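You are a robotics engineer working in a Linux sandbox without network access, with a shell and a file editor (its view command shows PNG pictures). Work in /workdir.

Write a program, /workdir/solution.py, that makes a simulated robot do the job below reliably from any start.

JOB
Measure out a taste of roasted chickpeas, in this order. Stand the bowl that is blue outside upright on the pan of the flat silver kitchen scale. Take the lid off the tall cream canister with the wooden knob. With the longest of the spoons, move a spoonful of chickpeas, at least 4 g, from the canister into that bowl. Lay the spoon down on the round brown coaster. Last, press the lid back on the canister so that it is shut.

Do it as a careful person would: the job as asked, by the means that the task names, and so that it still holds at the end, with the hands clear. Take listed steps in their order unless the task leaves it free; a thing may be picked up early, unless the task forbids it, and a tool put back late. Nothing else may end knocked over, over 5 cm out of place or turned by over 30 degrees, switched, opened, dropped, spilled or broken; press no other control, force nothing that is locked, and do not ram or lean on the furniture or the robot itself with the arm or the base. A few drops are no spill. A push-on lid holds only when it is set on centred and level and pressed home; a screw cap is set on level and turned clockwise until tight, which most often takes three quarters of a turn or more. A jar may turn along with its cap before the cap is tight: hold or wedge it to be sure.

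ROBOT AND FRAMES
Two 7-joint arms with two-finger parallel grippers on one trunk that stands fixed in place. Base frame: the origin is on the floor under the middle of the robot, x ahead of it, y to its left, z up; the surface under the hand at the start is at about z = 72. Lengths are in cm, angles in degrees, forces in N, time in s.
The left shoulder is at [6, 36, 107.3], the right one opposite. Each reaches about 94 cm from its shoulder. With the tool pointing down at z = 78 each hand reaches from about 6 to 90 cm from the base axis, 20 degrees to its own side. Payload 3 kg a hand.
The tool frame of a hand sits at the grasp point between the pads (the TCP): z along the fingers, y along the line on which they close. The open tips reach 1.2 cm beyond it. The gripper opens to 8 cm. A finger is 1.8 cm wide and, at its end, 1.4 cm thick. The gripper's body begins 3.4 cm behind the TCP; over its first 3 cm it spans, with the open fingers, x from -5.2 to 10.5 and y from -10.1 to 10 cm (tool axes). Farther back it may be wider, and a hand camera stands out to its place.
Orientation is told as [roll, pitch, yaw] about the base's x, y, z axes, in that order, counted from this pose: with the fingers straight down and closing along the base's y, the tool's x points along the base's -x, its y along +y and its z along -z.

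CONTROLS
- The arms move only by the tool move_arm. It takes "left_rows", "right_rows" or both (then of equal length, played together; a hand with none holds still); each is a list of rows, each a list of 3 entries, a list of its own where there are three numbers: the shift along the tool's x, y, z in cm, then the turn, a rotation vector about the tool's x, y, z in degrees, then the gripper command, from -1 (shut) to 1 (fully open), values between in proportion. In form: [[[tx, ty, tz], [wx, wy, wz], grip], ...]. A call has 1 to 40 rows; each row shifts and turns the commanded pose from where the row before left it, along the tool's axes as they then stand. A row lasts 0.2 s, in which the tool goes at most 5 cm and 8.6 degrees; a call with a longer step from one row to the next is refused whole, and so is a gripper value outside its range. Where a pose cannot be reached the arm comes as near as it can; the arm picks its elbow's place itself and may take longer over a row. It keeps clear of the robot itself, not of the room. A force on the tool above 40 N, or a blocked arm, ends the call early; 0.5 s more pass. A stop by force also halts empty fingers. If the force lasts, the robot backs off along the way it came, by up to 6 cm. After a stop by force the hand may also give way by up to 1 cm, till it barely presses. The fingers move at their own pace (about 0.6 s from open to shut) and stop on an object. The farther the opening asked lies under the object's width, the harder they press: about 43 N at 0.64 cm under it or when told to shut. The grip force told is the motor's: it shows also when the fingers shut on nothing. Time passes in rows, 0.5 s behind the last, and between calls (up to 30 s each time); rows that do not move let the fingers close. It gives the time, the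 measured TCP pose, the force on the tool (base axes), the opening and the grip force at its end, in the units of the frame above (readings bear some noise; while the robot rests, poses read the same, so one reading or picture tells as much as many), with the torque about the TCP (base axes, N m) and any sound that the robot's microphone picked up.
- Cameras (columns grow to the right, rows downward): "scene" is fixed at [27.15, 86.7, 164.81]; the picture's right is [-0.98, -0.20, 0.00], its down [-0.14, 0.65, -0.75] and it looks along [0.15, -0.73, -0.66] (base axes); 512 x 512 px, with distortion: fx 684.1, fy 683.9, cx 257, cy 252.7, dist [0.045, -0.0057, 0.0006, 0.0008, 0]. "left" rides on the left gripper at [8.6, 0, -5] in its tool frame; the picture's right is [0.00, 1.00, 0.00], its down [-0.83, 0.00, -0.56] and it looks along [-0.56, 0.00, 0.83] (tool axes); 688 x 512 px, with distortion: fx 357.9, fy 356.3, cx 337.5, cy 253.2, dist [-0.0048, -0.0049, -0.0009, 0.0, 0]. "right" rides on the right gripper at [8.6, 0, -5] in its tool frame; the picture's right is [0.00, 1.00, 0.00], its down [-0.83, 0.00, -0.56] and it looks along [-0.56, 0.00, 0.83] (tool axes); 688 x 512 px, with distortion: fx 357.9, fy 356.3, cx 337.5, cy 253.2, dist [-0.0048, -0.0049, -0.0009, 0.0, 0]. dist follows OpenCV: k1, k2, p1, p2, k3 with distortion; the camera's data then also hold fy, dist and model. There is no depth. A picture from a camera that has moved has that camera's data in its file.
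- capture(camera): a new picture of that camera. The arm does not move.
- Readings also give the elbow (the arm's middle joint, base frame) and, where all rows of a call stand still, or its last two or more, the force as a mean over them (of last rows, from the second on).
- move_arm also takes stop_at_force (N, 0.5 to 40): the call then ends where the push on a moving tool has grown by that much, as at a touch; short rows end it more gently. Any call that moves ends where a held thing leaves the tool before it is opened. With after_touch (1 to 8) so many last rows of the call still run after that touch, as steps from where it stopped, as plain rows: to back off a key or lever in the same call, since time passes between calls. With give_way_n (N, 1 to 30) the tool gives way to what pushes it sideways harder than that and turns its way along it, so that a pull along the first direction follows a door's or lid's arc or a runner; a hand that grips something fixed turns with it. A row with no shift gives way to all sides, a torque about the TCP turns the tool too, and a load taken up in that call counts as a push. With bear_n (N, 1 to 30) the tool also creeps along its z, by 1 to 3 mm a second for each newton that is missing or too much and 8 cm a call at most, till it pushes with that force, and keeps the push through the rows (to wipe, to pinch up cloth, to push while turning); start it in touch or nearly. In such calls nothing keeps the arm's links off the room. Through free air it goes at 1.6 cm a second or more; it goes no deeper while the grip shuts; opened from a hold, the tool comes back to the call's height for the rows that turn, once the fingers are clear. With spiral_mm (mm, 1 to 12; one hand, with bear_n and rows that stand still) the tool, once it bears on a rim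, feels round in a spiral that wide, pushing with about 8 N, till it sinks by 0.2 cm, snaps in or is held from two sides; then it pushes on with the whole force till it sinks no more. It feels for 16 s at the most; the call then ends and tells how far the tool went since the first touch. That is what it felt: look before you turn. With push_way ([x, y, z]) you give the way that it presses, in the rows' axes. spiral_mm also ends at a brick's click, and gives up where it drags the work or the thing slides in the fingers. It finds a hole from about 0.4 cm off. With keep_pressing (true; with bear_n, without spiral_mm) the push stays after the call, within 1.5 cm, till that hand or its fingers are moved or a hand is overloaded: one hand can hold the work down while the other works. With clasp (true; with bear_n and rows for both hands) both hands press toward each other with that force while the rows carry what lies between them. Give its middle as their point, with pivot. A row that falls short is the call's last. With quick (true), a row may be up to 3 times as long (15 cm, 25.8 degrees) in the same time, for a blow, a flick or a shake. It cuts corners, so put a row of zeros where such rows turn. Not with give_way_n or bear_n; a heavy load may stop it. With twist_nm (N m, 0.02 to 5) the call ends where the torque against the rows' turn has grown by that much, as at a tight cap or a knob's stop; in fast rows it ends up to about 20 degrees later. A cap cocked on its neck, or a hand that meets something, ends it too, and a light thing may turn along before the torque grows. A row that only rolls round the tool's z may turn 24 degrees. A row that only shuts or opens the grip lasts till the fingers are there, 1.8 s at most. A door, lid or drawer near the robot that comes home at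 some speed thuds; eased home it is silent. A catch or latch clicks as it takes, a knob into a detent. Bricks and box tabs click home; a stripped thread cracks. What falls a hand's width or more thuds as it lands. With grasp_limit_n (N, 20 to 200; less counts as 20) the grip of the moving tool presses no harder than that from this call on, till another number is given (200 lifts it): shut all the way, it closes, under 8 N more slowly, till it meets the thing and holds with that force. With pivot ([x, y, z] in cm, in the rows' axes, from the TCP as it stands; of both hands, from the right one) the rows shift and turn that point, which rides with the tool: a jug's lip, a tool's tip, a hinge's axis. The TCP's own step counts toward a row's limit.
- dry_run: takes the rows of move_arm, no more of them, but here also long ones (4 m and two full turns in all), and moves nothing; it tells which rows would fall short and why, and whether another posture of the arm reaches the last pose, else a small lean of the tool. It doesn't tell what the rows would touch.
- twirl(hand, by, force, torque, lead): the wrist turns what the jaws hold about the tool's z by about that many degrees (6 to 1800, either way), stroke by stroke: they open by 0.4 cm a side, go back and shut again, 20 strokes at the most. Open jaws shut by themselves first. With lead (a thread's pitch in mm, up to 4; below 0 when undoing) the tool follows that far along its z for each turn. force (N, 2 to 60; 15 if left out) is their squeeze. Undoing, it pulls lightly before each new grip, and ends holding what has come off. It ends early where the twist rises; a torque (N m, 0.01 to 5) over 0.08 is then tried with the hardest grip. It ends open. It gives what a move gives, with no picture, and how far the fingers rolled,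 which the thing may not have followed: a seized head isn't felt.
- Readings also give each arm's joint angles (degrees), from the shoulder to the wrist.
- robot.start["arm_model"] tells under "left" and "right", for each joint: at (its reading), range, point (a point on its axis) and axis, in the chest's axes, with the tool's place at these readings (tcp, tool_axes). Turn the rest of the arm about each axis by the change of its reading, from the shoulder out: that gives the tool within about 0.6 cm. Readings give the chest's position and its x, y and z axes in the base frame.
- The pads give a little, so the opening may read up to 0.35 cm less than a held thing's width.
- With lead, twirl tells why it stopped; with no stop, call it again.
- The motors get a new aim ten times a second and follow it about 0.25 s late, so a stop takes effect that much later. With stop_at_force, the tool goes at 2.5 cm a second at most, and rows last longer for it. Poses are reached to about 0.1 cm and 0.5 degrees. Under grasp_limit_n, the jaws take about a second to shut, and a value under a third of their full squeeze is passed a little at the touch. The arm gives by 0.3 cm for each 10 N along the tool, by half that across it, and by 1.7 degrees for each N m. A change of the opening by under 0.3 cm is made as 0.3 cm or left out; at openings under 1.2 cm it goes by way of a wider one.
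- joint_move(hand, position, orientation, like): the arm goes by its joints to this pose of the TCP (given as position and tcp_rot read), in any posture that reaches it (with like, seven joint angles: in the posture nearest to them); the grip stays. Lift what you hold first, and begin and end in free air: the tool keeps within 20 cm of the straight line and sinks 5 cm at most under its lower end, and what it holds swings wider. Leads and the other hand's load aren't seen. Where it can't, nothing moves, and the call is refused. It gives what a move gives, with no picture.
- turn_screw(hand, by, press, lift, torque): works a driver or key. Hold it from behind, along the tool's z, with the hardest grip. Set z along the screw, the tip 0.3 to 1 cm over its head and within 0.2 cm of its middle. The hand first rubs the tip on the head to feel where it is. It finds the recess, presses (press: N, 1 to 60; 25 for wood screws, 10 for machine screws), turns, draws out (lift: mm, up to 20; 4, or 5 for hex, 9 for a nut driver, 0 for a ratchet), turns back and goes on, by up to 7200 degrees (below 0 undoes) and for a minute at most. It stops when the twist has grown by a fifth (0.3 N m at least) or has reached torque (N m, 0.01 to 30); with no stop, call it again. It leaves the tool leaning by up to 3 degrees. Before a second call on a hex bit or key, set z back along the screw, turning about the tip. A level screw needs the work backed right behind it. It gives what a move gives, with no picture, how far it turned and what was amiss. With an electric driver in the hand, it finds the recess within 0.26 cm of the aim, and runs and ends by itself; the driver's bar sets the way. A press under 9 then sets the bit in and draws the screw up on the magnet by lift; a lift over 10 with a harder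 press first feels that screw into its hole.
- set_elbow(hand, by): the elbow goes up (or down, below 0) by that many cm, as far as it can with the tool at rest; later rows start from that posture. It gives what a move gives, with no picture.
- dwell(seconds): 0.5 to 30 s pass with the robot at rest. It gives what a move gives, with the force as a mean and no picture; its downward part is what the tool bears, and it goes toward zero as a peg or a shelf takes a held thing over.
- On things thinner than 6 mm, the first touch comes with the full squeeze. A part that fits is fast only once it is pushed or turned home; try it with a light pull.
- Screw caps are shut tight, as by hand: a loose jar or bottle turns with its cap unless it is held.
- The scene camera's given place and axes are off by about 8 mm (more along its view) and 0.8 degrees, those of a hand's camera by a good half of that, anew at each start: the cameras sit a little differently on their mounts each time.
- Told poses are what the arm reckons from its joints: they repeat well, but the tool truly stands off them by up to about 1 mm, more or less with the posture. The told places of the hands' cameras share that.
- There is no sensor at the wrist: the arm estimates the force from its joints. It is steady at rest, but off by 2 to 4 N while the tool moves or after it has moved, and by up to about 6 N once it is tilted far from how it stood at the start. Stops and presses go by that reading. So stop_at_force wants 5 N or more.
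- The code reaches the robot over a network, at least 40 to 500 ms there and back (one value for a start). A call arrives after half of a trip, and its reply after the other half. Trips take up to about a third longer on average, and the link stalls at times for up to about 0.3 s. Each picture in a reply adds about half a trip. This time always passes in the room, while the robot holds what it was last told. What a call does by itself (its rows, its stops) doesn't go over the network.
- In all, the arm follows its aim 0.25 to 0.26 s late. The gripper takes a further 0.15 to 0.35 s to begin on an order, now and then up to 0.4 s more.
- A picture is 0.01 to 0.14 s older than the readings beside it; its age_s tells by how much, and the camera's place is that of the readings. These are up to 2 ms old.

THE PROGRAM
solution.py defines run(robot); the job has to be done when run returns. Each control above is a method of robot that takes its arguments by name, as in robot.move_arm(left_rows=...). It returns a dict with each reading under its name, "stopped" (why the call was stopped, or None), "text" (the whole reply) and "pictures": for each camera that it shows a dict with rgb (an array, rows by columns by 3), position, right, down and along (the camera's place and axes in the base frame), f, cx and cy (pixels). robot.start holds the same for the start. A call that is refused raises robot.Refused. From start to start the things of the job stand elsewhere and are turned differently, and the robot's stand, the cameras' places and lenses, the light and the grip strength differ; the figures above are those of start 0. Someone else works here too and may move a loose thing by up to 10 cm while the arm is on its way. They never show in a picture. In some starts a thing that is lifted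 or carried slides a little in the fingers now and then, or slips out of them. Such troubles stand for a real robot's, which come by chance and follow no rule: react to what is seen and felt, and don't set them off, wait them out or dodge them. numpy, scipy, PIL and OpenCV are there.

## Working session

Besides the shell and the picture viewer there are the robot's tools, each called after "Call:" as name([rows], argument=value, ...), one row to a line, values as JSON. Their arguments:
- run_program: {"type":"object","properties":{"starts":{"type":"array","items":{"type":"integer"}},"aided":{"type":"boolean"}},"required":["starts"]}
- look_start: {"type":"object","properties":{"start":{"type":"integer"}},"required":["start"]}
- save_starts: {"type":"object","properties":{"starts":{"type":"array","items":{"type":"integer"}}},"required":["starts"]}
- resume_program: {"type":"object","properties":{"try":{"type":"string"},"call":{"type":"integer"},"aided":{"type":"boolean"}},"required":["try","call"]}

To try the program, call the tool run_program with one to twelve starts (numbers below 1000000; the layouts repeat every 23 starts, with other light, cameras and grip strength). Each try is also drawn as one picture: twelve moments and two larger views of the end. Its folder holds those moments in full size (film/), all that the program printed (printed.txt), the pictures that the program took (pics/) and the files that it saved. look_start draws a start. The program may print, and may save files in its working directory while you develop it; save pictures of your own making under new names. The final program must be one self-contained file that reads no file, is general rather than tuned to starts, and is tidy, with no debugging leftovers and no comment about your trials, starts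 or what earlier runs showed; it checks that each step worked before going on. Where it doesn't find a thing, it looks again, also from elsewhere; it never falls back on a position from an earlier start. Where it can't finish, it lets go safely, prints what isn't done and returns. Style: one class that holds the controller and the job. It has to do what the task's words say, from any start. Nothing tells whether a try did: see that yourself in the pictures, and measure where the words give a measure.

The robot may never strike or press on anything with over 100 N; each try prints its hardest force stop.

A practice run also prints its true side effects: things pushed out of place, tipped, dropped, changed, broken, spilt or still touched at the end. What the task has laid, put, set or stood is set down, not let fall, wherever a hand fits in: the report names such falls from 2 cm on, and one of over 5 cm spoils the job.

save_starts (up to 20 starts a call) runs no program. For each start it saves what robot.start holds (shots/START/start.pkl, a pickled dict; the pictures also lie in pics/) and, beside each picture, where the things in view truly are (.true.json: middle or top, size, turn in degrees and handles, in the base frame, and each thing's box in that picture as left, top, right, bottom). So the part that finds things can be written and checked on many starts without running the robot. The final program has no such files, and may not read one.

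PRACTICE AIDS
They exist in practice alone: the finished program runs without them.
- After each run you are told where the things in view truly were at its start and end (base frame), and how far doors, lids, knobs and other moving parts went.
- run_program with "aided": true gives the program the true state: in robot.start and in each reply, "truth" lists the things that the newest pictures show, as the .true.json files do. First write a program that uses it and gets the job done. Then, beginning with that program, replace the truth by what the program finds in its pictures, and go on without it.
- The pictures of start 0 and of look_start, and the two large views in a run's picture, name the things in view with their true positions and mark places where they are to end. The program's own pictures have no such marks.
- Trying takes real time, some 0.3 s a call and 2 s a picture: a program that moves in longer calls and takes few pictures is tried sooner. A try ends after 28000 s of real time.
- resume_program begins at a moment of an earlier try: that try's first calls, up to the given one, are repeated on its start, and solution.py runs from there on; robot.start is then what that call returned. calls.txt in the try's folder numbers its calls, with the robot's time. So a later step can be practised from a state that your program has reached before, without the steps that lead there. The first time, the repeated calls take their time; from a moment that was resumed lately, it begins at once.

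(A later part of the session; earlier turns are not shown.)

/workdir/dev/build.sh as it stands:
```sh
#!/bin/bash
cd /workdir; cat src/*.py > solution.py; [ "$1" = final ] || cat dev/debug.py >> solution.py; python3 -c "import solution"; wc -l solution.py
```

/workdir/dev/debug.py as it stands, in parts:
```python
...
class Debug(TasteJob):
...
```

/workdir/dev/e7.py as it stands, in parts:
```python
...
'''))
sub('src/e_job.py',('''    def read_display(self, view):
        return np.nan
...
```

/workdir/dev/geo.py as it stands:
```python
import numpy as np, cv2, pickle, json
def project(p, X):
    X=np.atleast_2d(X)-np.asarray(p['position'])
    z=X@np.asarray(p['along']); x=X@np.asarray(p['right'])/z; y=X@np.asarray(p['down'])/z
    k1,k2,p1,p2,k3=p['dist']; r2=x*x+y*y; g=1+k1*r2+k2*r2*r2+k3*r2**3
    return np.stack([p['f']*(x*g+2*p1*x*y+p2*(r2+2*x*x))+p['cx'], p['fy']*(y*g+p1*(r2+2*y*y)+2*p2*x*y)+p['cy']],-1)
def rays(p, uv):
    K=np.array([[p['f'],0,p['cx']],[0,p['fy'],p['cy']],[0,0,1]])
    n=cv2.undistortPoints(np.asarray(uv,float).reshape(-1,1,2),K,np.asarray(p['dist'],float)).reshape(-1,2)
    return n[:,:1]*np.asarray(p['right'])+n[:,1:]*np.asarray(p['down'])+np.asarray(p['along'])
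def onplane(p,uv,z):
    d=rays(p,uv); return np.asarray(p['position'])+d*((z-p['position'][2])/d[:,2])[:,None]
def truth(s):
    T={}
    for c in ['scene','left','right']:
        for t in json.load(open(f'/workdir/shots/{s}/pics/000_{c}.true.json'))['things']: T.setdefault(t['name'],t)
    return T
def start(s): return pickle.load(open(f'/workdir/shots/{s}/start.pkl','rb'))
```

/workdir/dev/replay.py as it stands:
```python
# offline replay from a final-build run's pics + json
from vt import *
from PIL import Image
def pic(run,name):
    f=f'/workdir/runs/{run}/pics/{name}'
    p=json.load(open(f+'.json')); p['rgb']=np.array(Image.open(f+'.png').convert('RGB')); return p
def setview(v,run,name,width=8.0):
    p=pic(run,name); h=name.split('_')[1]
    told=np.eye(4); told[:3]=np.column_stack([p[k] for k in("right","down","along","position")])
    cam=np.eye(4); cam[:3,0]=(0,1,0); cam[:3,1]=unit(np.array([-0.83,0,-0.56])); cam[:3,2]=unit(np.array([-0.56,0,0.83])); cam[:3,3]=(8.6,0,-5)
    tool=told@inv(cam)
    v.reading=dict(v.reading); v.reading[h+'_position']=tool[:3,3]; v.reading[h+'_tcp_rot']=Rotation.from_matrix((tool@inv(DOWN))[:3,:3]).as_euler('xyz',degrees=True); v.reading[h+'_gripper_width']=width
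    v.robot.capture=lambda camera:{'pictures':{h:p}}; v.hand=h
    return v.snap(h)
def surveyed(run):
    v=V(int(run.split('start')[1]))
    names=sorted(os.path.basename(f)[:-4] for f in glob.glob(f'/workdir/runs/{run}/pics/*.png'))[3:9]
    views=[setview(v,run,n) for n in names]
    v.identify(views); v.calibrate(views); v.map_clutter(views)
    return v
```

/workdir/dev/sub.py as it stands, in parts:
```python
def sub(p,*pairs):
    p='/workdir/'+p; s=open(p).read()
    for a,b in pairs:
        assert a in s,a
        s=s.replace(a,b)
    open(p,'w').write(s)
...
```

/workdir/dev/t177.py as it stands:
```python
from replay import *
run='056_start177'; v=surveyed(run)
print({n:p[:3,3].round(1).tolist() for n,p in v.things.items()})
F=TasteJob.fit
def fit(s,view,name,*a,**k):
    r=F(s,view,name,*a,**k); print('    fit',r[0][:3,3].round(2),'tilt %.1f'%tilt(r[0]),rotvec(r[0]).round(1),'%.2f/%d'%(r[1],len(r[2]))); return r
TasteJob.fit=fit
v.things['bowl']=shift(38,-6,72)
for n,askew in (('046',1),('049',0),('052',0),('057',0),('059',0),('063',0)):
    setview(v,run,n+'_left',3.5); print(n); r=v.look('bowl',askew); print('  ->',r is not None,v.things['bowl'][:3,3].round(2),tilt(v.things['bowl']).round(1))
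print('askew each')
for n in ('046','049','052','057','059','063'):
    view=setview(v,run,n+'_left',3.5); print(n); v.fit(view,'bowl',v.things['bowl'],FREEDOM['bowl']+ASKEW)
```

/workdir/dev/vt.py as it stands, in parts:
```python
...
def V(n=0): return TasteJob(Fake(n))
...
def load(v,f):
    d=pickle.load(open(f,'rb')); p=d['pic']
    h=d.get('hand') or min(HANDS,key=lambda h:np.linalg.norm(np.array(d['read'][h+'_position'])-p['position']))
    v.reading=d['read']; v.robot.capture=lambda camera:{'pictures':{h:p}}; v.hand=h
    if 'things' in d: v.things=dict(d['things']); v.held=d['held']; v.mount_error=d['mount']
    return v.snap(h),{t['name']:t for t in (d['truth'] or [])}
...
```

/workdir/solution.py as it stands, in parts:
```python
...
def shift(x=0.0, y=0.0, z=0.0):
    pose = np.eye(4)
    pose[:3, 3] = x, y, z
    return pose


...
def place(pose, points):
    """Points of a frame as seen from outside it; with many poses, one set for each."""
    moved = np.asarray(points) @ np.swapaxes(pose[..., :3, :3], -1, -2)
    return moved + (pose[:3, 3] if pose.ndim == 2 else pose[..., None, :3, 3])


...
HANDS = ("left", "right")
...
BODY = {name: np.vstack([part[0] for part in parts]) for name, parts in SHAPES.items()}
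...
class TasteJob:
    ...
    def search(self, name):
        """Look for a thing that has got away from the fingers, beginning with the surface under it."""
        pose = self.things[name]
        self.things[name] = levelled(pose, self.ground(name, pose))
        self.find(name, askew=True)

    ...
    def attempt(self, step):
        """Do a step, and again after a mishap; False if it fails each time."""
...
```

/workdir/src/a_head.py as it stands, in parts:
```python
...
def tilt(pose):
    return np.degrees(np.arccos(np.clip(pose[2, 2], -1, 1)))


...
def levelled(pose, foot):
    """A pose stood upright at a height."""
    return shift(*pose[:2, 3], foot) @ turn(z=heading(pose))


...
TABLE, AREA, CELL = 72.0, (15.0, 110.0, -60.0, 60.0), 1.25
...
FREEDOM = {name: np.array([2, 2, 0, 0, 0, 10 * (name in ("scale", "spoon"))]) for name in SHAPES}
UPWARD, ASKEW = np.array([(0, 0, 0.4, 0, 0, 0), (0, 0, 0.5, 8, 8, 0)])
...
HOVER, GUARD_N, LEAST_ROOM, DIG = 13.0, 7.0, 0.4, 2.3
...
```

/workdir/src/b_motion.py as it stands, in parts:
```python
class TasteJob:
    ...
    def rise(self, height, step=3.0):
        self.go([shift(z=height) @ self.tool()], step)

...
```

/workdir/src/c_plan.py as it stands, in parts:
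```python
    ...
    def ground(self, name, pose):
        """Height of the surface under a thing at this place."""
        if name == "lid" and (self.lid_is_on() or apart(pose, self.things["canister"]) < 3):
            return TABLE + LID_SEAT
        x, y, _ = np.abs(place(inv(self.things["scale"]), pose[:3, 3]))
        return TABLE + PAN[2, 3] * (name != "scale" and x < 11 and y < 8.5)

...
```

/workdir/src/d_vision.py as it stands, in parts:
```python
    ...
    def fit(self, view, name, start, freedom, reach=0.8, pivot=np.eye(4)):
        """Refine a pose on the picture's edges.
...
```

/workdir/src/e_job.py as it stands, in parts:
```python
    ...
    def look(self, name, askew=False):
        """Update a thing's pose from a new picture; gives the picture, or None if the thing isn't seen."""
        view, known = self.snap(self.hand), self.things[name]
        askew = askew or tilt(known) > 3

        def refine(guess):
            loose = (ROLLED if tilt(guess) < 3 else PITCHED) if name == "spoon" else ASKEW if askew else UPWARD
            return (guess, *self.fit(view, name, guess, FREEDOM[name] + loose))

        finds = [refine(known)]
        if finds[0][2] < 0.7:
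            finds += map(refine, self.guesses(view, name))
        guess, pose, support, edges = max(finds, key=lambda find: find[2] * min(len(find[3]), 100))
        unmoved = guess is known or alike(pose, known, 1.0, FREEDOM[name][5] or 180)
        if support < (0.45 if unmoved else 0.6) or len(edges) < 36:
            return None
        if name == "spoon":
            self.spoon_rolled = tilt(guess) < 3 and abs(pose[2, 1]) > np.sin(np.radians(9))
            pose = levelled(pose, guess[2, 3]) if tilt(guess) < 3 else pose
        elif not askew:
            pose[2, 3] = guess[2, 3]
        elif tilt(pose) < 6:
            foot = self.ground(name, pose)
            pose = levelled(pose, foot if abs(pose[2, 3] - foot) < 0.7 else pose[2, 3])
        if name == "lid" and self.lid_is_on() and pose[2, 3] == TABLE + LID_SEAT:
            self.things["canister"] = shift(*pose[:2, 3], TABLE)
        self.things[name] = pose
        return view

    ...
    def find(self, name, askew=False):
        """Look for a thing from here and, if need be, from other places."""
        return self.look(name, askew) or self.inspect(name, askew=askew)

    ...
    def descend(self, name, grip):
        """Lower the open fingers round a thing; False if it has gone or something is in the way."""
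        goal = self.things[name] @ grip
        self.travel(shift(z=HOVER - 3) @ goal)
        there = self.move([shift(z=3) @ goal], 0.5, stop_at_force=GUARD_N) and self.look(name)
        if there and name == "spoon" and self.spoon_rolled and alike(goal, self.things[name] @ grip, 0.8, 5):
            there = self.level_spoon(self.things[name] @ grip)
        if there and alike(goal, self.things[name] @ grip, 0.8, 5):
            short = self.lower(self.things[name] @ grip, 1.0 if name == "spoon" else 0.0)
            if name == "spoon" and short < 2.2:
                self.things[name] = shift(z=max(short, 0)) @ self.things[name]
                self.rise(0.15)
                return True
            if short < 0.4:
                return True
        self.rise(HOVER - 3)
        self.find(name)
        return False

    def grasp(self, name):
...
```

```bash
cd /workdir/dev; ls ../runs | awk -F_ '{print $1}' | uniq -c | tr '\n' ' '; echo; for r in ../runs/*; do [ -f $r/log.txt ] && echo $(basename $r); done | wc -l; nproc; grep -h " look " ../runs/05[0-5]*/log.txt | head -20
```

```text
      1 003       1 004       1 005       1 006       4 007       8 008       4 009       8 010       8 011       8 012       1 013       1 014       8 015       1 016       8 017       1 018       1 019       1 020       1 021       1 022       1 023      10 024      12 025       1 026       1 027       1 028       1 029       1 030       1 031      12 032      12 033       1 034       1 035       1 036       6 037       1 038       1 039      10 040       6 041       1 042       1 043       1 044       1 045       1 046       1 047       1 048       1 049       1 050      12 051      12 052       1 053       1 054       8 055      12 056 
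139
2
[8 197s] look p02 canister True ['0.58/152', '0.59/155'] moved=0.21 
[12 24s] look p07 bowl True ['0.96/308'] moved=0.02 err=[-0.15, -0.02, 0.0] tilt=0/0
[15 28s] look p08 bowl True ['0.77/153'] moved=0.15 err=[-0.03, -0.11, 0.0] tilt=0/0
[33 48s] look p11 bowl True ['0.23/73', '0.71/177'] moved=1.91 err=[-0.2, 0.04, -0.04] tilt=11/9
[35 50s] look p12 bowl True ['0.81/208'] moved=0.08 err=[-0.13, 0.02, 0.04] tilt=10/9
[38 55s] look p13 bowl True ['0.81/157'] moved=0.14 err=[-0.13, -0.12, 0.08] tilt=10/9
[46 65s] look p15 bowl True ['0.70/218', '0.78/243'] moved=0.42 err=[-0.1, 0.0, 0.05] tilt=10/10
[48 66s] look p16 bowl True ['0.81/214'] moved=0.01 err=[-0.08, 0.03, 0.11] tilt=11/10
[51 71s] look p17 bowl True ['0.81/158'] moved=0.10 err=[-0.1, -0.09, 0.08] tilt=10/10
[59 81s] look p19 bowl True ['0.57/178', '0.78/240'] moved=0.44 err=[-0.13, 0.01, 0.01] tilt=10/10
[61 83s] look p20 bowl True ['0.80/209'] moved=0.02 err=[-0.11, 0.02, 0.05] tilt=10/10
[64 88s] look p21 bowl True ['0.80/156'] moved=0.13 err=[-0.12, -0.12, 0.07] tilt=10/10
[83 105s] look p25 scale True ['0.84/96'] moved=0.21 err=[-0.08, -0.01, 0.0] tilt=0/0
[88 113s] look p26 bowl True ['0.83/259'] moved=0.44 err=[-0.02, 0.1, 0.0] tilt=0/0
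[91 116s] look p27 scale True ['1.00/94'] moved=0.12 err=[0.03, 0.03, 0.0] tilt=0/0
[93 120s] look p28 lid True ['0.83/141'] moved=0.08 err=[-0.06, 0.0, 0.0] tilt=0/0
[96 124s] look p29 lid True ['0.66/123', '0.66/123'] moved=0.09 err=[0.01, -0.05, 0.0] tilt=0/0
[107 143s] look p33 lid True ['1.00/172'] moved=0.18 err=[-0.08, -0.01, 0.0] tilt=0/0
[110 146s] look p34 canister True ['0.96/267'] moved=0.16 err=[-0.03, 0.1, 0.05] tilt=0/0
[112 150s] look p35 spoon True ['0.77/141'] moved=0.66 err=[-0.06, -0.1, 0.0] tilt=0/0 yaw=1
```

```bash
cd /workdir/dev; cat > tiltstat.py <<'E'
from vt import *
import re
out=[]
for r in sorted(glob.glob('/workdir/runs/0[345]*')):
    if not os.path.exists(r+'/log.txt') or int(os.path.basename(r)[:3])<33: continue
    v=V(0)
    for m in re.finditer(r'look p(\d+) (bowl|lid) (True|False).*tilt=(\d+)/(\d+)',open(r+'/log.txt').read()):
        f=f'{r}/p{int(m[1]):02d}.pkl'; name=m[2]
        if not os.path.exists(f): continue
        view,T=load(v,f); known=v.things[name]
        d=pickle.load(open(f,'rb')); v.in_hand=d['in_hand']
        a,sa,ea=v.fit(view,name,known,FREEDOM[name]+ASKEW)
        if sa<0.45: continue
        l,sl,el=v.fit(view,name,levelled(a,a[2,3]),FREEDOM[name]+UPWARD)
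        out.append((name,int(m[5]),tilt(a),sa,sl,np.linalg.norm(view['camera'][:3,3]-a[:3,3]),v.held or '',f))
pickle.dump(out,open('tiltstat.pkl','wb'))
for name in('bowl','lid'):
    x=np.array([o[2:6] for o in out if o[0]==name and o[1]==0])
    print(name,len(x),'tilt pct',np.percentile(x[:,0],[50,90,97,99,100]).round(1),'ratio',np.percentile(x[:,2]/x[:,1],[0,1,3,10,50]).round(2),'level support',np.percentile(x[:,2],[0,1,3,10,50]).round(2))
    for o in sorted([o for o in out if o[0]==name and o[1]==0],key=lambda o:-o[2])[:5]: print('   ',np.round(o[2:6],2),o[6],o[7][-22:])
    for o in [o for o in out if o[0]==name and 0<o[1]<9][:25]: print('  T',o[1],np.round(o[2:6],2),o[6],o[7][-22:])
E
time python3 tiltstat.py
```

```text
bowl 346 tilt pct [0.8 1.8 3.1 3.7 5.9] ratio [0.59 0.81 0.83 0.91 0.98] level support [0.53 0.57 0.64 0.71 0.82]
    [ 5.93  0.93  0.55 20.46] spoon s/033_start139/p38.pkl
    [ 5.52  0.99  0.79 20.92] spoon s/033_start140/p30.pkl
    [ 5.06  0.9   0.82 20.76] spoon s/033_start126/p30.pkl
    [ 3.71  0.46  0.73 25.63]  s/037_start141/p18.pkl
    [ 3.65  1.    0.99 22.32] spoon s/033_start138/p55.pkl
  T 8 [ 7.61  0.78  0.19 24.54]  s/041_start141/p11.pkl
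  T 8 [ 7.92  0.87  0.23 27.42]  s/041_start141/p12.pkl
  T 8 [ 7.9   0.75  0.18 18.57]  s/041_start141/p13.pkl
lid 327 tilt pct [0.5 0.7 0.9 1.  1.2] ratio [0.96 0.96 0.97 0.98 1.  ] level support [0.66 0.67 0.72 0.76 0.89]
    [ 1.17  1.    0.98 22.97]  s/033_start142/p39.pkl
    [ 1.04  0.86  0.86 22.92]  s/033_start142/p45.pkl
    [ 1.    0.84  0.84 24.81]  s/033_start138/p67.pkl
    [ 0.98  1.    1.   24.77]  s/033_start138/p61.pkl
    [ 0.97  1.    1.   24.75]  s/055_start138/p24.pkl
real	0m25.528s
user	0m23.530s
sys	0m1.321s
```

```bash
cd /workdir/dev; cat sub.py; python3 - <<'E'
from sub import *
sub('src/e_job.py',
('''        askew = askew or tilt(known) > 3

''','''        askew = askew or tilt(known) > 1

'''),
('''        elif tilt(pose) < 6:
            foot = self.ground(name, pose)
            pose = levelled(pose, foot if abs(pose[2, 3] - foot) < 0.7 else pose[2, 3])
''','''        else:
            foot = self.ground(name, pose)
            if tilt(pose) < (2 if foot == TABLE else 6):
                pose = levelled(pose, foot if abs(pose[2, 3] - foot) < 0.7 else pose[2, 3])
'''),
('''        self.rise(HOVER - 3)
        self.find(name)
        return False
''','''        self.rise(HOVER - 3)
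        self.find(name, askew=True)
        return False
'''))
E
python3 t177.py | sed -n 1,16p; ./build.sh
```

```text
def sub(p,*pairs):
    p='/workdir/'+p; s=open(p).read()
    for a,b in pairs:
        assert a in s,a
        s=s.replace(a,b)
    open(p,'w').write(s)
def between(p,a,b):
    s=open('/workdir/'+p).read(); i=s.index(a); return s[i:s.index(b,i)]
{'bowl': [37.1, 21.1, 72.0], 'scale': [43.9, -21.0, 72.0], 'coaster': [85.0, 1.9, 72.0], 'spoon': [43.0, 1.4, 72.0], 'lid': [59.4, -3.3, 84.1], 'canister': [59.4, -3.3, 72.0]}
046
    fit [37.67 -6.1  72.28] tilt 4.5 [4.4 1.1 0. ] 0.80/257
  -> True [37.67 -6.1  72.28] 4.5
049
    fit [37.87 -6.12 72.25] tilt 4.9 [ 4.8 -0.9 -0.1] 0.79/254
  -> True [37.87 -6.12 72.25] 4.9
052
    fit [37.63 -6.04 72.38] tilt 6.1 [6.  1.1 0. ] 0.78/232
  -> True [37.63 -6.04 72.38] 6.1
057
    fit [37.86 -6.23 72.32] tilt 5.1 [ 5.1 -0.2 -0. ] 0.73/131
  -> True [37.86 -6.23 72.32] 5.1
059
    fit [37.86 -6.1  72.26] tilt 4.9 [ 4.9 -0.9 -0.1] 0.80/256
  -> True [37.86 -6.1  72.26] 4.9
1545 solution.py
```

Call:
run_program(starts=[177])

```text
start 177: the program ran to its end; ended at 317 s after 163 calls; force stops 0; side effects: none; picture: runs/057_start177/film.png
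truly, at the start (base frame, cm): rinsing bowl middle [37.3, 21.0, 75.4], turned -106.0 degrees; kitchen scale pan top [45.8, -21.0, 73.8], turned -90.0 degrees; chickpea canister middle [59.5, -3.4, 78.7], turned -153.0 degrees; spoon middle [43.1, 1.3, 72.9], turned 54.0 degrees; coaster middle [85.0, 1.8, 72.3], turned 62.0 degrees; mug middle [66.4, 38.2, 84.4], turned -114.0 degrees; mug middle [73.3, 37.5, 84.4], turned -128.0 degrees; tea cup middle [82.2, 38.1, 83.6], turned -97.0 degrees; lid middle [59.5, -3.4, 86.3], turned -153.0 degrees; paper napkin middle [67.5, 49.9, 81.2], its own corners [[60.7, 56.6, 83.7], [60.4, 43.0, 83.4], [75.4, 43.1, 80.8], [75.4, 56.7, 80.8]], 100% lying open; paper napkin middle [67.5, 49.9, 81.0], its own corners [[60.7, 56.7, 83.5], [60.4, 43.1, 83.2], [75.4, 43.2, 80.7], [75.4, 56.8, 80.7]], 98% lying open; paper napkin middle [67.5, 49.9, 80.9], its own corners [[60.6, 56.6, 83.3], [60.4, 43.1, 83.1], [75.4, 43.1, 80.6], [75.4, 56.7, 80.6]], 100% lying open; paper napkin middle [67.5, 49.9, 80.8], its own corners [[60.6, 56.7, 83.2], [60.4, 43.1, 82.9], [75.4, 43.2, 80.5], [75.4, 56.8, 80.5]], 97% lying open; serving tray middle [80.0, 45.0, 82.0], turned -90.0 degrees; saucer middle [62.5, -30.5, 72.9], turned -90.0 degrees; teaspoon middle [73.0, -31.0, 72.7], turned 93.0 degrees
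truly, at the end (base frame, cm): rinsing bowl middle [45.7, -22.5, 77.2], turned -140.0 degrees; kitchen scale pan top [45.8, -21.0, 73.8], turned -90.0 degrees; chickpea canister middle [59.1, -4.5, 78.7], turned -152.0 degrees; spoon middle [82.6, 1.7, 73.2], turned -2.0 degrees; coaster middle [85.1, 1.4, 72.3], turned 62.0 degrees
truly, parts that move: kitchen scale tare button slides from 0 (shut) to 2 (open) mm: -0 at the start, -0 to -0 on the way, -0 at the end
Trouble: the bowl slipped out of the fingers.
Done, with 10 g of chickpeas in the bowl.
['bowl moved 9@17', 333.0, 'fill 4.4', nan, 343.0]
```

```bash
cd /workdir/dev; grep -v " mv " ../runs/057_start177/log.txt | cut -c1-170 | head -50; sed -n 1,200p ends.py
```

```text
[0 0s] STEP survey
[9 11s] 
[9 11s] STEP stand_bowl
[12 30s] look p07 bowl True ['0.89/286'] moved=0.10 
[15 35s] look p08 bowl False ['0.00/3'] moved=0.00 
[17 38s] look p09 bowl True ['0.00/11', '0.89/244'] moved=9.15 
[19 42s] look p10 bowl True ['0.82/261'] moved=0.27 
[22 48s] look p11 bowl True ['0.73/140'] moved=0.12 
[25 54s] grasp p12 bowl True ['0.91/78', '0.89/78']  in_hand [ 0.13 -5.89  7.1 ] bias [ 0.11  0.06 -0.16] [ 0.5 -0.6 -0.1]
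[28 58s] hold p13 bowl ['0.00/1', '0.85/93'] [ 0.08 -0.06  0.08] [-4.7  0.2  0. ] 
[39 72s] ERROR the bowl slipped out of the fingers ['stand_bowl:1199', 'hover:1154', 'carry:1144', 'travel:407', 'go:349', 'move:345', 'play:314', 'send:1494', 'send:304'
[39 72s] RECOVER 
[43 78s] look p14 bowl False ['0.27/77', '0.20/55'] moved=0.00 
[46 82s] look p15 bowl True ['0.80/251'] moved=0.67 
[48 85s] look p16 bowl True ['0.77/248'] moved=0.40 
[51 91s] look p17 bowl True ['0.77/145'] moved=0.25 
[54 97s] grasp p18 bowl True ['0.64/58', '0.67/62']  in_hand [ 0.19 -6.05  7.24] bias [ 0.01  0.22 -0.15] [0.4 0.1 0. ]
[57 100s] hold p19 bowl ['0.00/9', '0.75/80'] [ 0.03 -0.07  0.04] [-4.1  0.   0. ] 
[64 108s] hold p20 bowl ['0.40/44', '0.71/78'] [0.02 0.06 0.01] [-0.  -0.1 -0. ] 
[65 108s] look p21 scale True ['0.86/85'] moved=0.36 
[70 119s] look p22 bowl True ['0.78/250'] moved=0.13 
[73 122s] look p23 scale True ['0.99/93'] moved=0.10 
[73 122s] display p23 333.0
[73 122s] STEP open_canister
[75 126s] look p24 lid True ['0.84/144'] moved=0.16 
[78 132s] look p25 lid True ['0.73/138'] moved=0.06 
[81 138s] grasp p26 lid True ['0.58/83', '0.59/85']  in_hand [-0.05 -0.11  3.87] bias [0.   0.01 0.01] [ 0.5 -0.2 -0. ]
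[83 142s] hold p27 lid ['0.74/104', '0.76/105'] [0. 0. 0.] [0. 0. 0.] 
[85 147s] hold p28 lid ['0.90/122', '0.95/128'] [0. 0. 0.] [0. 0. 0.] 
[89 156s] look p29 lid True ['1.00/170'] moved=0.09 
[92 160s] look p30 canister True ['0.97/267'] moved=0.24 
[92 160s] fill p30 4.4
[92 160s] STEP serve
[94 163s] look p31 spoon True ['0.92/173'] moved=0.29 
[97 169s] look p32 spoon True ['0.95/274'] moved=0.03 
[101 177s] grasp p33 spoon True ['0.82/165', '0.81/164']  in_hand [ 0.51 -0.11  2.12] bias [-0.    0.    0.01] [ 0.   0.3 -0. ]
[103 179s] hold p34 spoon ['0.83/165', '0.91/173'] [-0.  0.  0.] [ 0. -0. -0.] 
[106 185s] hold p35 spoon ['0.89/167', '0.92/169'] [-0.  0.  0.] [ 0. -0. -0.] 
[107 185s] look p36 canister True ['0.80/212'] moved=0.12 
[115 214s] look p37 bowl True ['0.89/223'] moved=0.09 
[123 233s] look p38 scale True ['1.00/54'] moved=0.08 
[123 233s] display p38 nan
[126 241s] look p39 scale True ['1.00/88'] moved=0.24 
[126 241s] display p39 343.0
[126 241s] STEP rest_spoon
[129 252s] hold p40 spoon ['0.40/73', '0.75/146'] [-0.49  0.03 -0.22] [-0.  -5.6 -1.3] 
[130 252s] look p41 coaster True ['1.00/89'] moved=0.20 
[135 263s] look p42 spoon True ['0.82/152'] moved=0.09 
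[136 263s] look p43 coaster True ['1.00/96'] moved=0.36 
[136 263s] STEP stand_bowl
import sys,glob,cv2,numpy as np
ims=[]
for d in sorted(glob.glob(f'/workdir/runs/{sys.argv[1]}_start*'))[int(sys.argv[2]):int(sys.argv[3])]:
    sc=cv2.imread(sorted(glob.glob(d+'/film/*.png'))[-1])[170:420,20:400]; P=sorted(glob.glob(d+'/pics/*.png'))
    row=[cv2.resize(sc,(456,300),interpolation=cv2.INTER_CUBIC)]
    row.append(cv2.resize(cv2.imread(P[-1]),(403,300),interpolation=cv2.INTER_AREA))
    f=cv2.imread(d+'/film.png')[600:,690:1230]; row.append(cv2.resize(f,(405,300),interpolation=cv2.INTER_AREA))
    im=np.hstack(row); cv2.putText(im,d.split('_')[-1],(5,15),0,0.6,(0,255,255),2); ims.append(im)
cv2.imwrite(sys.argv[4],np.vstack(ims))
```

```bash
cd /workdir/dev; cat > resume2.py <<'E'
from replay import *
import zlib,base64,subprocess
v=surveyed('056_start177')
pts=np.vstack([place(p,BODY[n]) for n,p in v.things.items()]); pts=pts[pts[:,2]<TABLE+2,:2]
v.things['bowl']=shift(38.5,-5,74)
st=dict(things=v.things,mount_error=v.mount_error,hand='left',table_box=(pts.min(0),pts.max(0)),clutter=np.round(v.clutter*4).clip(-127,127).astype(np.int8))
home={h+k:list(map(float,start(177%23)[h+k])) for h in('left','right') for k in('_position','_tcp_rot','_joint angles')}
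subprocess.run(['/workdir/dev/build.sh'])
open('/workdir/solution.py','a').write(f'''
import zlib,base64
def run(robot):
    j=Debug(robot); j.__dict__.update(pickle.loads(zlib.decompress(base64.b64decode({base64.b64encode(zlib.compress(pickle.dumps(st)))!r})))); j.clutter=j.clutter/4; j.robot.start={{**robot.start,**{home!r}}}
    j.opening={{h:robot.start[h+'_gripper_width'] for h in HANDS}}
    j.search('bowl')
    for s in (j.stand_bowl,j.open_canister,j.serve,j.rest_spoon,j.stand_bowl,j.shut_canister,j.withdraw): print(j.attempt(s),end=' ')
    print(j.notes)
''')
E
python3 resume2.py
```

```text
1545 solution.py
```

Call:
resume_program(try="056_start177", call=36)

```text
start 177: the program ran to its end; ended at 456 s after 188 calls; force stops 0; side effects: none; picture: runs/058_start177/film.png
truly, at the start (base frame, cm): rinsing bowl middle [37.3, 21.0, 75.4], turned -106.0 degrees; kitchen scale pan top [45.8, -21.0, 73.8], turned -90.0 degrees; chickpea canister middle [59.5, -3.4, 78.7], turned -153.0 degrees; spoon middle [43.1, 1.3, 72.9], turned 54.0 degrees; coaster middle [85.0, 1.8, 72.3], turned 62.0 degrees; mug middle [66.4, 38.2, 84.4], turned -114.0 degrees; mug middle [73.3, 37.5, 84.4], turned -128.0 degrees; tea cup middle [82.2, 38.1, 83.6], turned -97.0 degrees; lid middle [59.5, -3.4, 86.3], turned -153.0 degrees; paper napkin middle [67.5, 49.9, 81.2], its own corners [[60.7, 56.6, 83.7], [60.4, 43.0, 83.4], [75.4, 43.1, 80.8], [75.4, 56.7, 80.8]], 100% lying open; paper napkin middle [67.5, 49.9, 81.0], its own corners [[60.7, 56.7, 83.5], [60.4, 43.1, 83.2], [75.4, 43.2, 80.7], [75.4, 56.8, 80.7]], 98% lying open; paper napkin middle [67.5, 49.9, 80.9], its own corners [[60.6, 56.6, 83.3], [60.4, 43.1, 83.1], [75.4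, 43.1, 80.6], [75.4, 56.7, 80.6]], 100% lying open; paper napkin middle [67.5, 49.9, 80.8], its own corners [[60.6, 56.7, 83.2], [60.4, 43.1, 82.9], [75.4, 43.2, 80.5], [75.4, 56.8, 80.5]], 97% lying open; serving tray middle [80.0, 45.0, 82.0], turned -90.0 degrees; saucer middle [62.5, -30.5, 72.9], turned -90.0 degrees; teaspoon middle [73.0, -31.0, 72.7], turned 93.0 degrees
truly, at the end (base frame, cm): rinsing bowl middle [45.8, -22.1, 77.2], turned 144.0 degrees; kitchen scale pan top [45.8, -21.0, 73.8], turned -90.0 degrees; chickpea canister middle [59.5, -3.8, 78.7], turned -153.0 degrees; spoon middle [82.7, 1.8, 73.2], turned -1.0 degrees; coaster middle [85.1, 1.8, 72.3], turned 62.0 degrees
truly, parts that move: kitchen scale tare button slides from 0 (shut) to 2 (open) mm: -0 at the start, -0 to -0 on the way, -0 at the end
Trouble: the bowl slipped out of the fingers.
True True True True True True True [333.0, 'fill 4.4', nan, 337.0, nan, 346.0]
```

```bash
cd /workdir/dev; grep -v " mv " ../runs/058_start177/log.txt | cut -c1-170 | head -32; cd /workdir; dev/build.sh final; awk 'length>120' solution.py | wc -l; cd dev; timeout 500 python3 sim.py 2>&1 | tail -8
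```

```text
[1 64s] look p01 bowl True ['0.76/242'] moved=1.37 
[1 64s] STEP stand_bowl
[3 68s] look p02 bowl True ['0.78/250'] moved=0.27 
[6 73s] look p03 bowl True ['0.71/135'] moved=0.12 
[9 79s] grasp p04 bowl True ['0.71/63', '0.76/70']  in_hand [ 0.09 -5.69  7.12] bias [-0.05 -0.3   0.08] [-1.1 -0.7 -0.3]
[12 83s] hold p05 bowl ['0.23/22', '0.84/92'] [ 0.02 -0.09  0.2 ] [-3.1  2.1  0.1] 
[15 87s] ERROR the bowl slipped out of the fingers ['stand_bowl:1199', 'hover:1154', 'carry:1144', 'travel:407', 'go:349', 'move:345', 'play:314', 'send:1494', 'send:304'
[15 87s] RECOVER 
[19 93s] look p06 bowl False ['0.07/22', '0.21/67'] moved=0.00 
[22 98s] look p07 bowl True ['0.96/292'] moved=0.49 
[24 100s] look p08 bowl True ['0.78/249'] moved=0.12 
[27 106s] look p09 bowl True ['0.80/139'] moved=0.12 
[32 116s] look p10 bowl True ['0.22/71', '0.78/251'] moved=0.16 
[32 116s] grasp p10 bowl False ['0.22/71', '0.78/251']  in_hand [ 0.38 -5.39  7.61] bias [-0.05 -0.3   0.08] [-1.1 -0.7 -0.3]
[34 119s] look p11 bowl True ['0.78/250'] moved=0.03 
[37 124s] look p12 bowl True ['0.74/130'] moved=0.09 
[40 130s] grasp p13 bowl True ['0.73/63', '0.87/82']  in_hand [ 0.26 -5.92  7.03] bias [ 0.28 -0.05  0.07] [ 0.2 -0.9 -0.2]
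[43 134s] hold p14 bowl ['0.00/17', '0.85/92'] [ 0.14  0.01 -0.1 ] [-4.5  2.1 -0. ] 
[53 146s] hold p15 bowl ['0.62/66', '0.76/81'] [-0.12 -0.02  0.03] [-0.6 -0.6 -0. ] 
[54 146s] look p16 scale True ['0.86/85'] moved=0.35 
[59 157s] look p17 bowl True ['0.82/262'] moved=0.52 
[62 160s] look p18 scale True ['0.99/93'] moved=0.14 
[62 160s] display p18 333.0
[62 160s] STEP open_canister
[64 164s] look p19 lid True ['0.84/144'] moved=0.17 
[67 170s] look p20 lid True ['0.75/140'] moved=0.03 
[70 177s] grasp p21 lid True ['0.57/82', '0.59/83']  in_hand [-0.01 -0.12  4.  ] bias [-0.   -0.01 -0.06] [-1.2  0.5 -0. ]
[72 180s] hold p22 lid ['0.72/97', '0.78/107'] [ 0.09  0.01 -0.01] [ 0.4 -1.3  0. ] 
[74 186s] hold p23 lid ['0.55/73', '0.95/129'] [0.1  0.06 0.01] [-0.6 -0.4 -0. ] 
[78 195s] look p24 lid True ['1.00/167'] moved=0.24 
[81 199s] look p25 canister True ['0.98/270'] moved=0.21 
[81 199s] fill p25 4.4
1459 solution.py
0
Done, with 9 g of chickpeas in the bowl.
19 l:bowl3.5 h-15/6.9 l:lid1.3 put(57,15)c5.4 l:spoon0.4(s8.0 b29) h60/7.4 h30/2.9 h30/1.7 l:lid3.7 h0/7.2 | 193s cpu1 arm1.7 hi3.6 roll49
Done, with 9 g of chickpeas in the bowl.
20 l:bowl3.9 h-45/3.6 l:lid1.3 put(68,9)c8.7 r:spoon3.9(s8.0 b29) h-75/6.7 h-60/3.0 h90/0.8 l:lid6.1 h15/6.9 | 206s cpu1 arm1.1 hi3.6 roll61
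Done, with 9 g of chickpeas in the bowl.
21 l:bowl4.6 h30/5.9 l:lid1.3 put(56,-6)c3.2 r:spoon4.9(s8.0 b29) h-60/8.2 h-60/3.0 h-30/4.9 r:lid3.6 h0/8.6 | 197s cpu1 arm1.4 hi3.6 roll60
Done, with 9 g of chickpeas in the bowl.
22 l:bowl5.0 h-105/5.6 l:lid1.3 put(60,15)c7.5 l:spoon4.1(s8.0 b29) h45/5.5 h45/1.9 h-75/1.9 l:lid4.3 h0/6.9 | 195s cpu1 arm1.3 hi3.6 roll60
```

```bash
cd /workdir; cp solution.py /tmp/final_059.py; tail -5 solution.py; grep -c "Debug\|pickle" solution.py
```

```text
            print(f"Done, with {self.grams:.0f} g of chickpeas in the bowl.")


def run(robot):
    TasteJob(robot).run()
0
```

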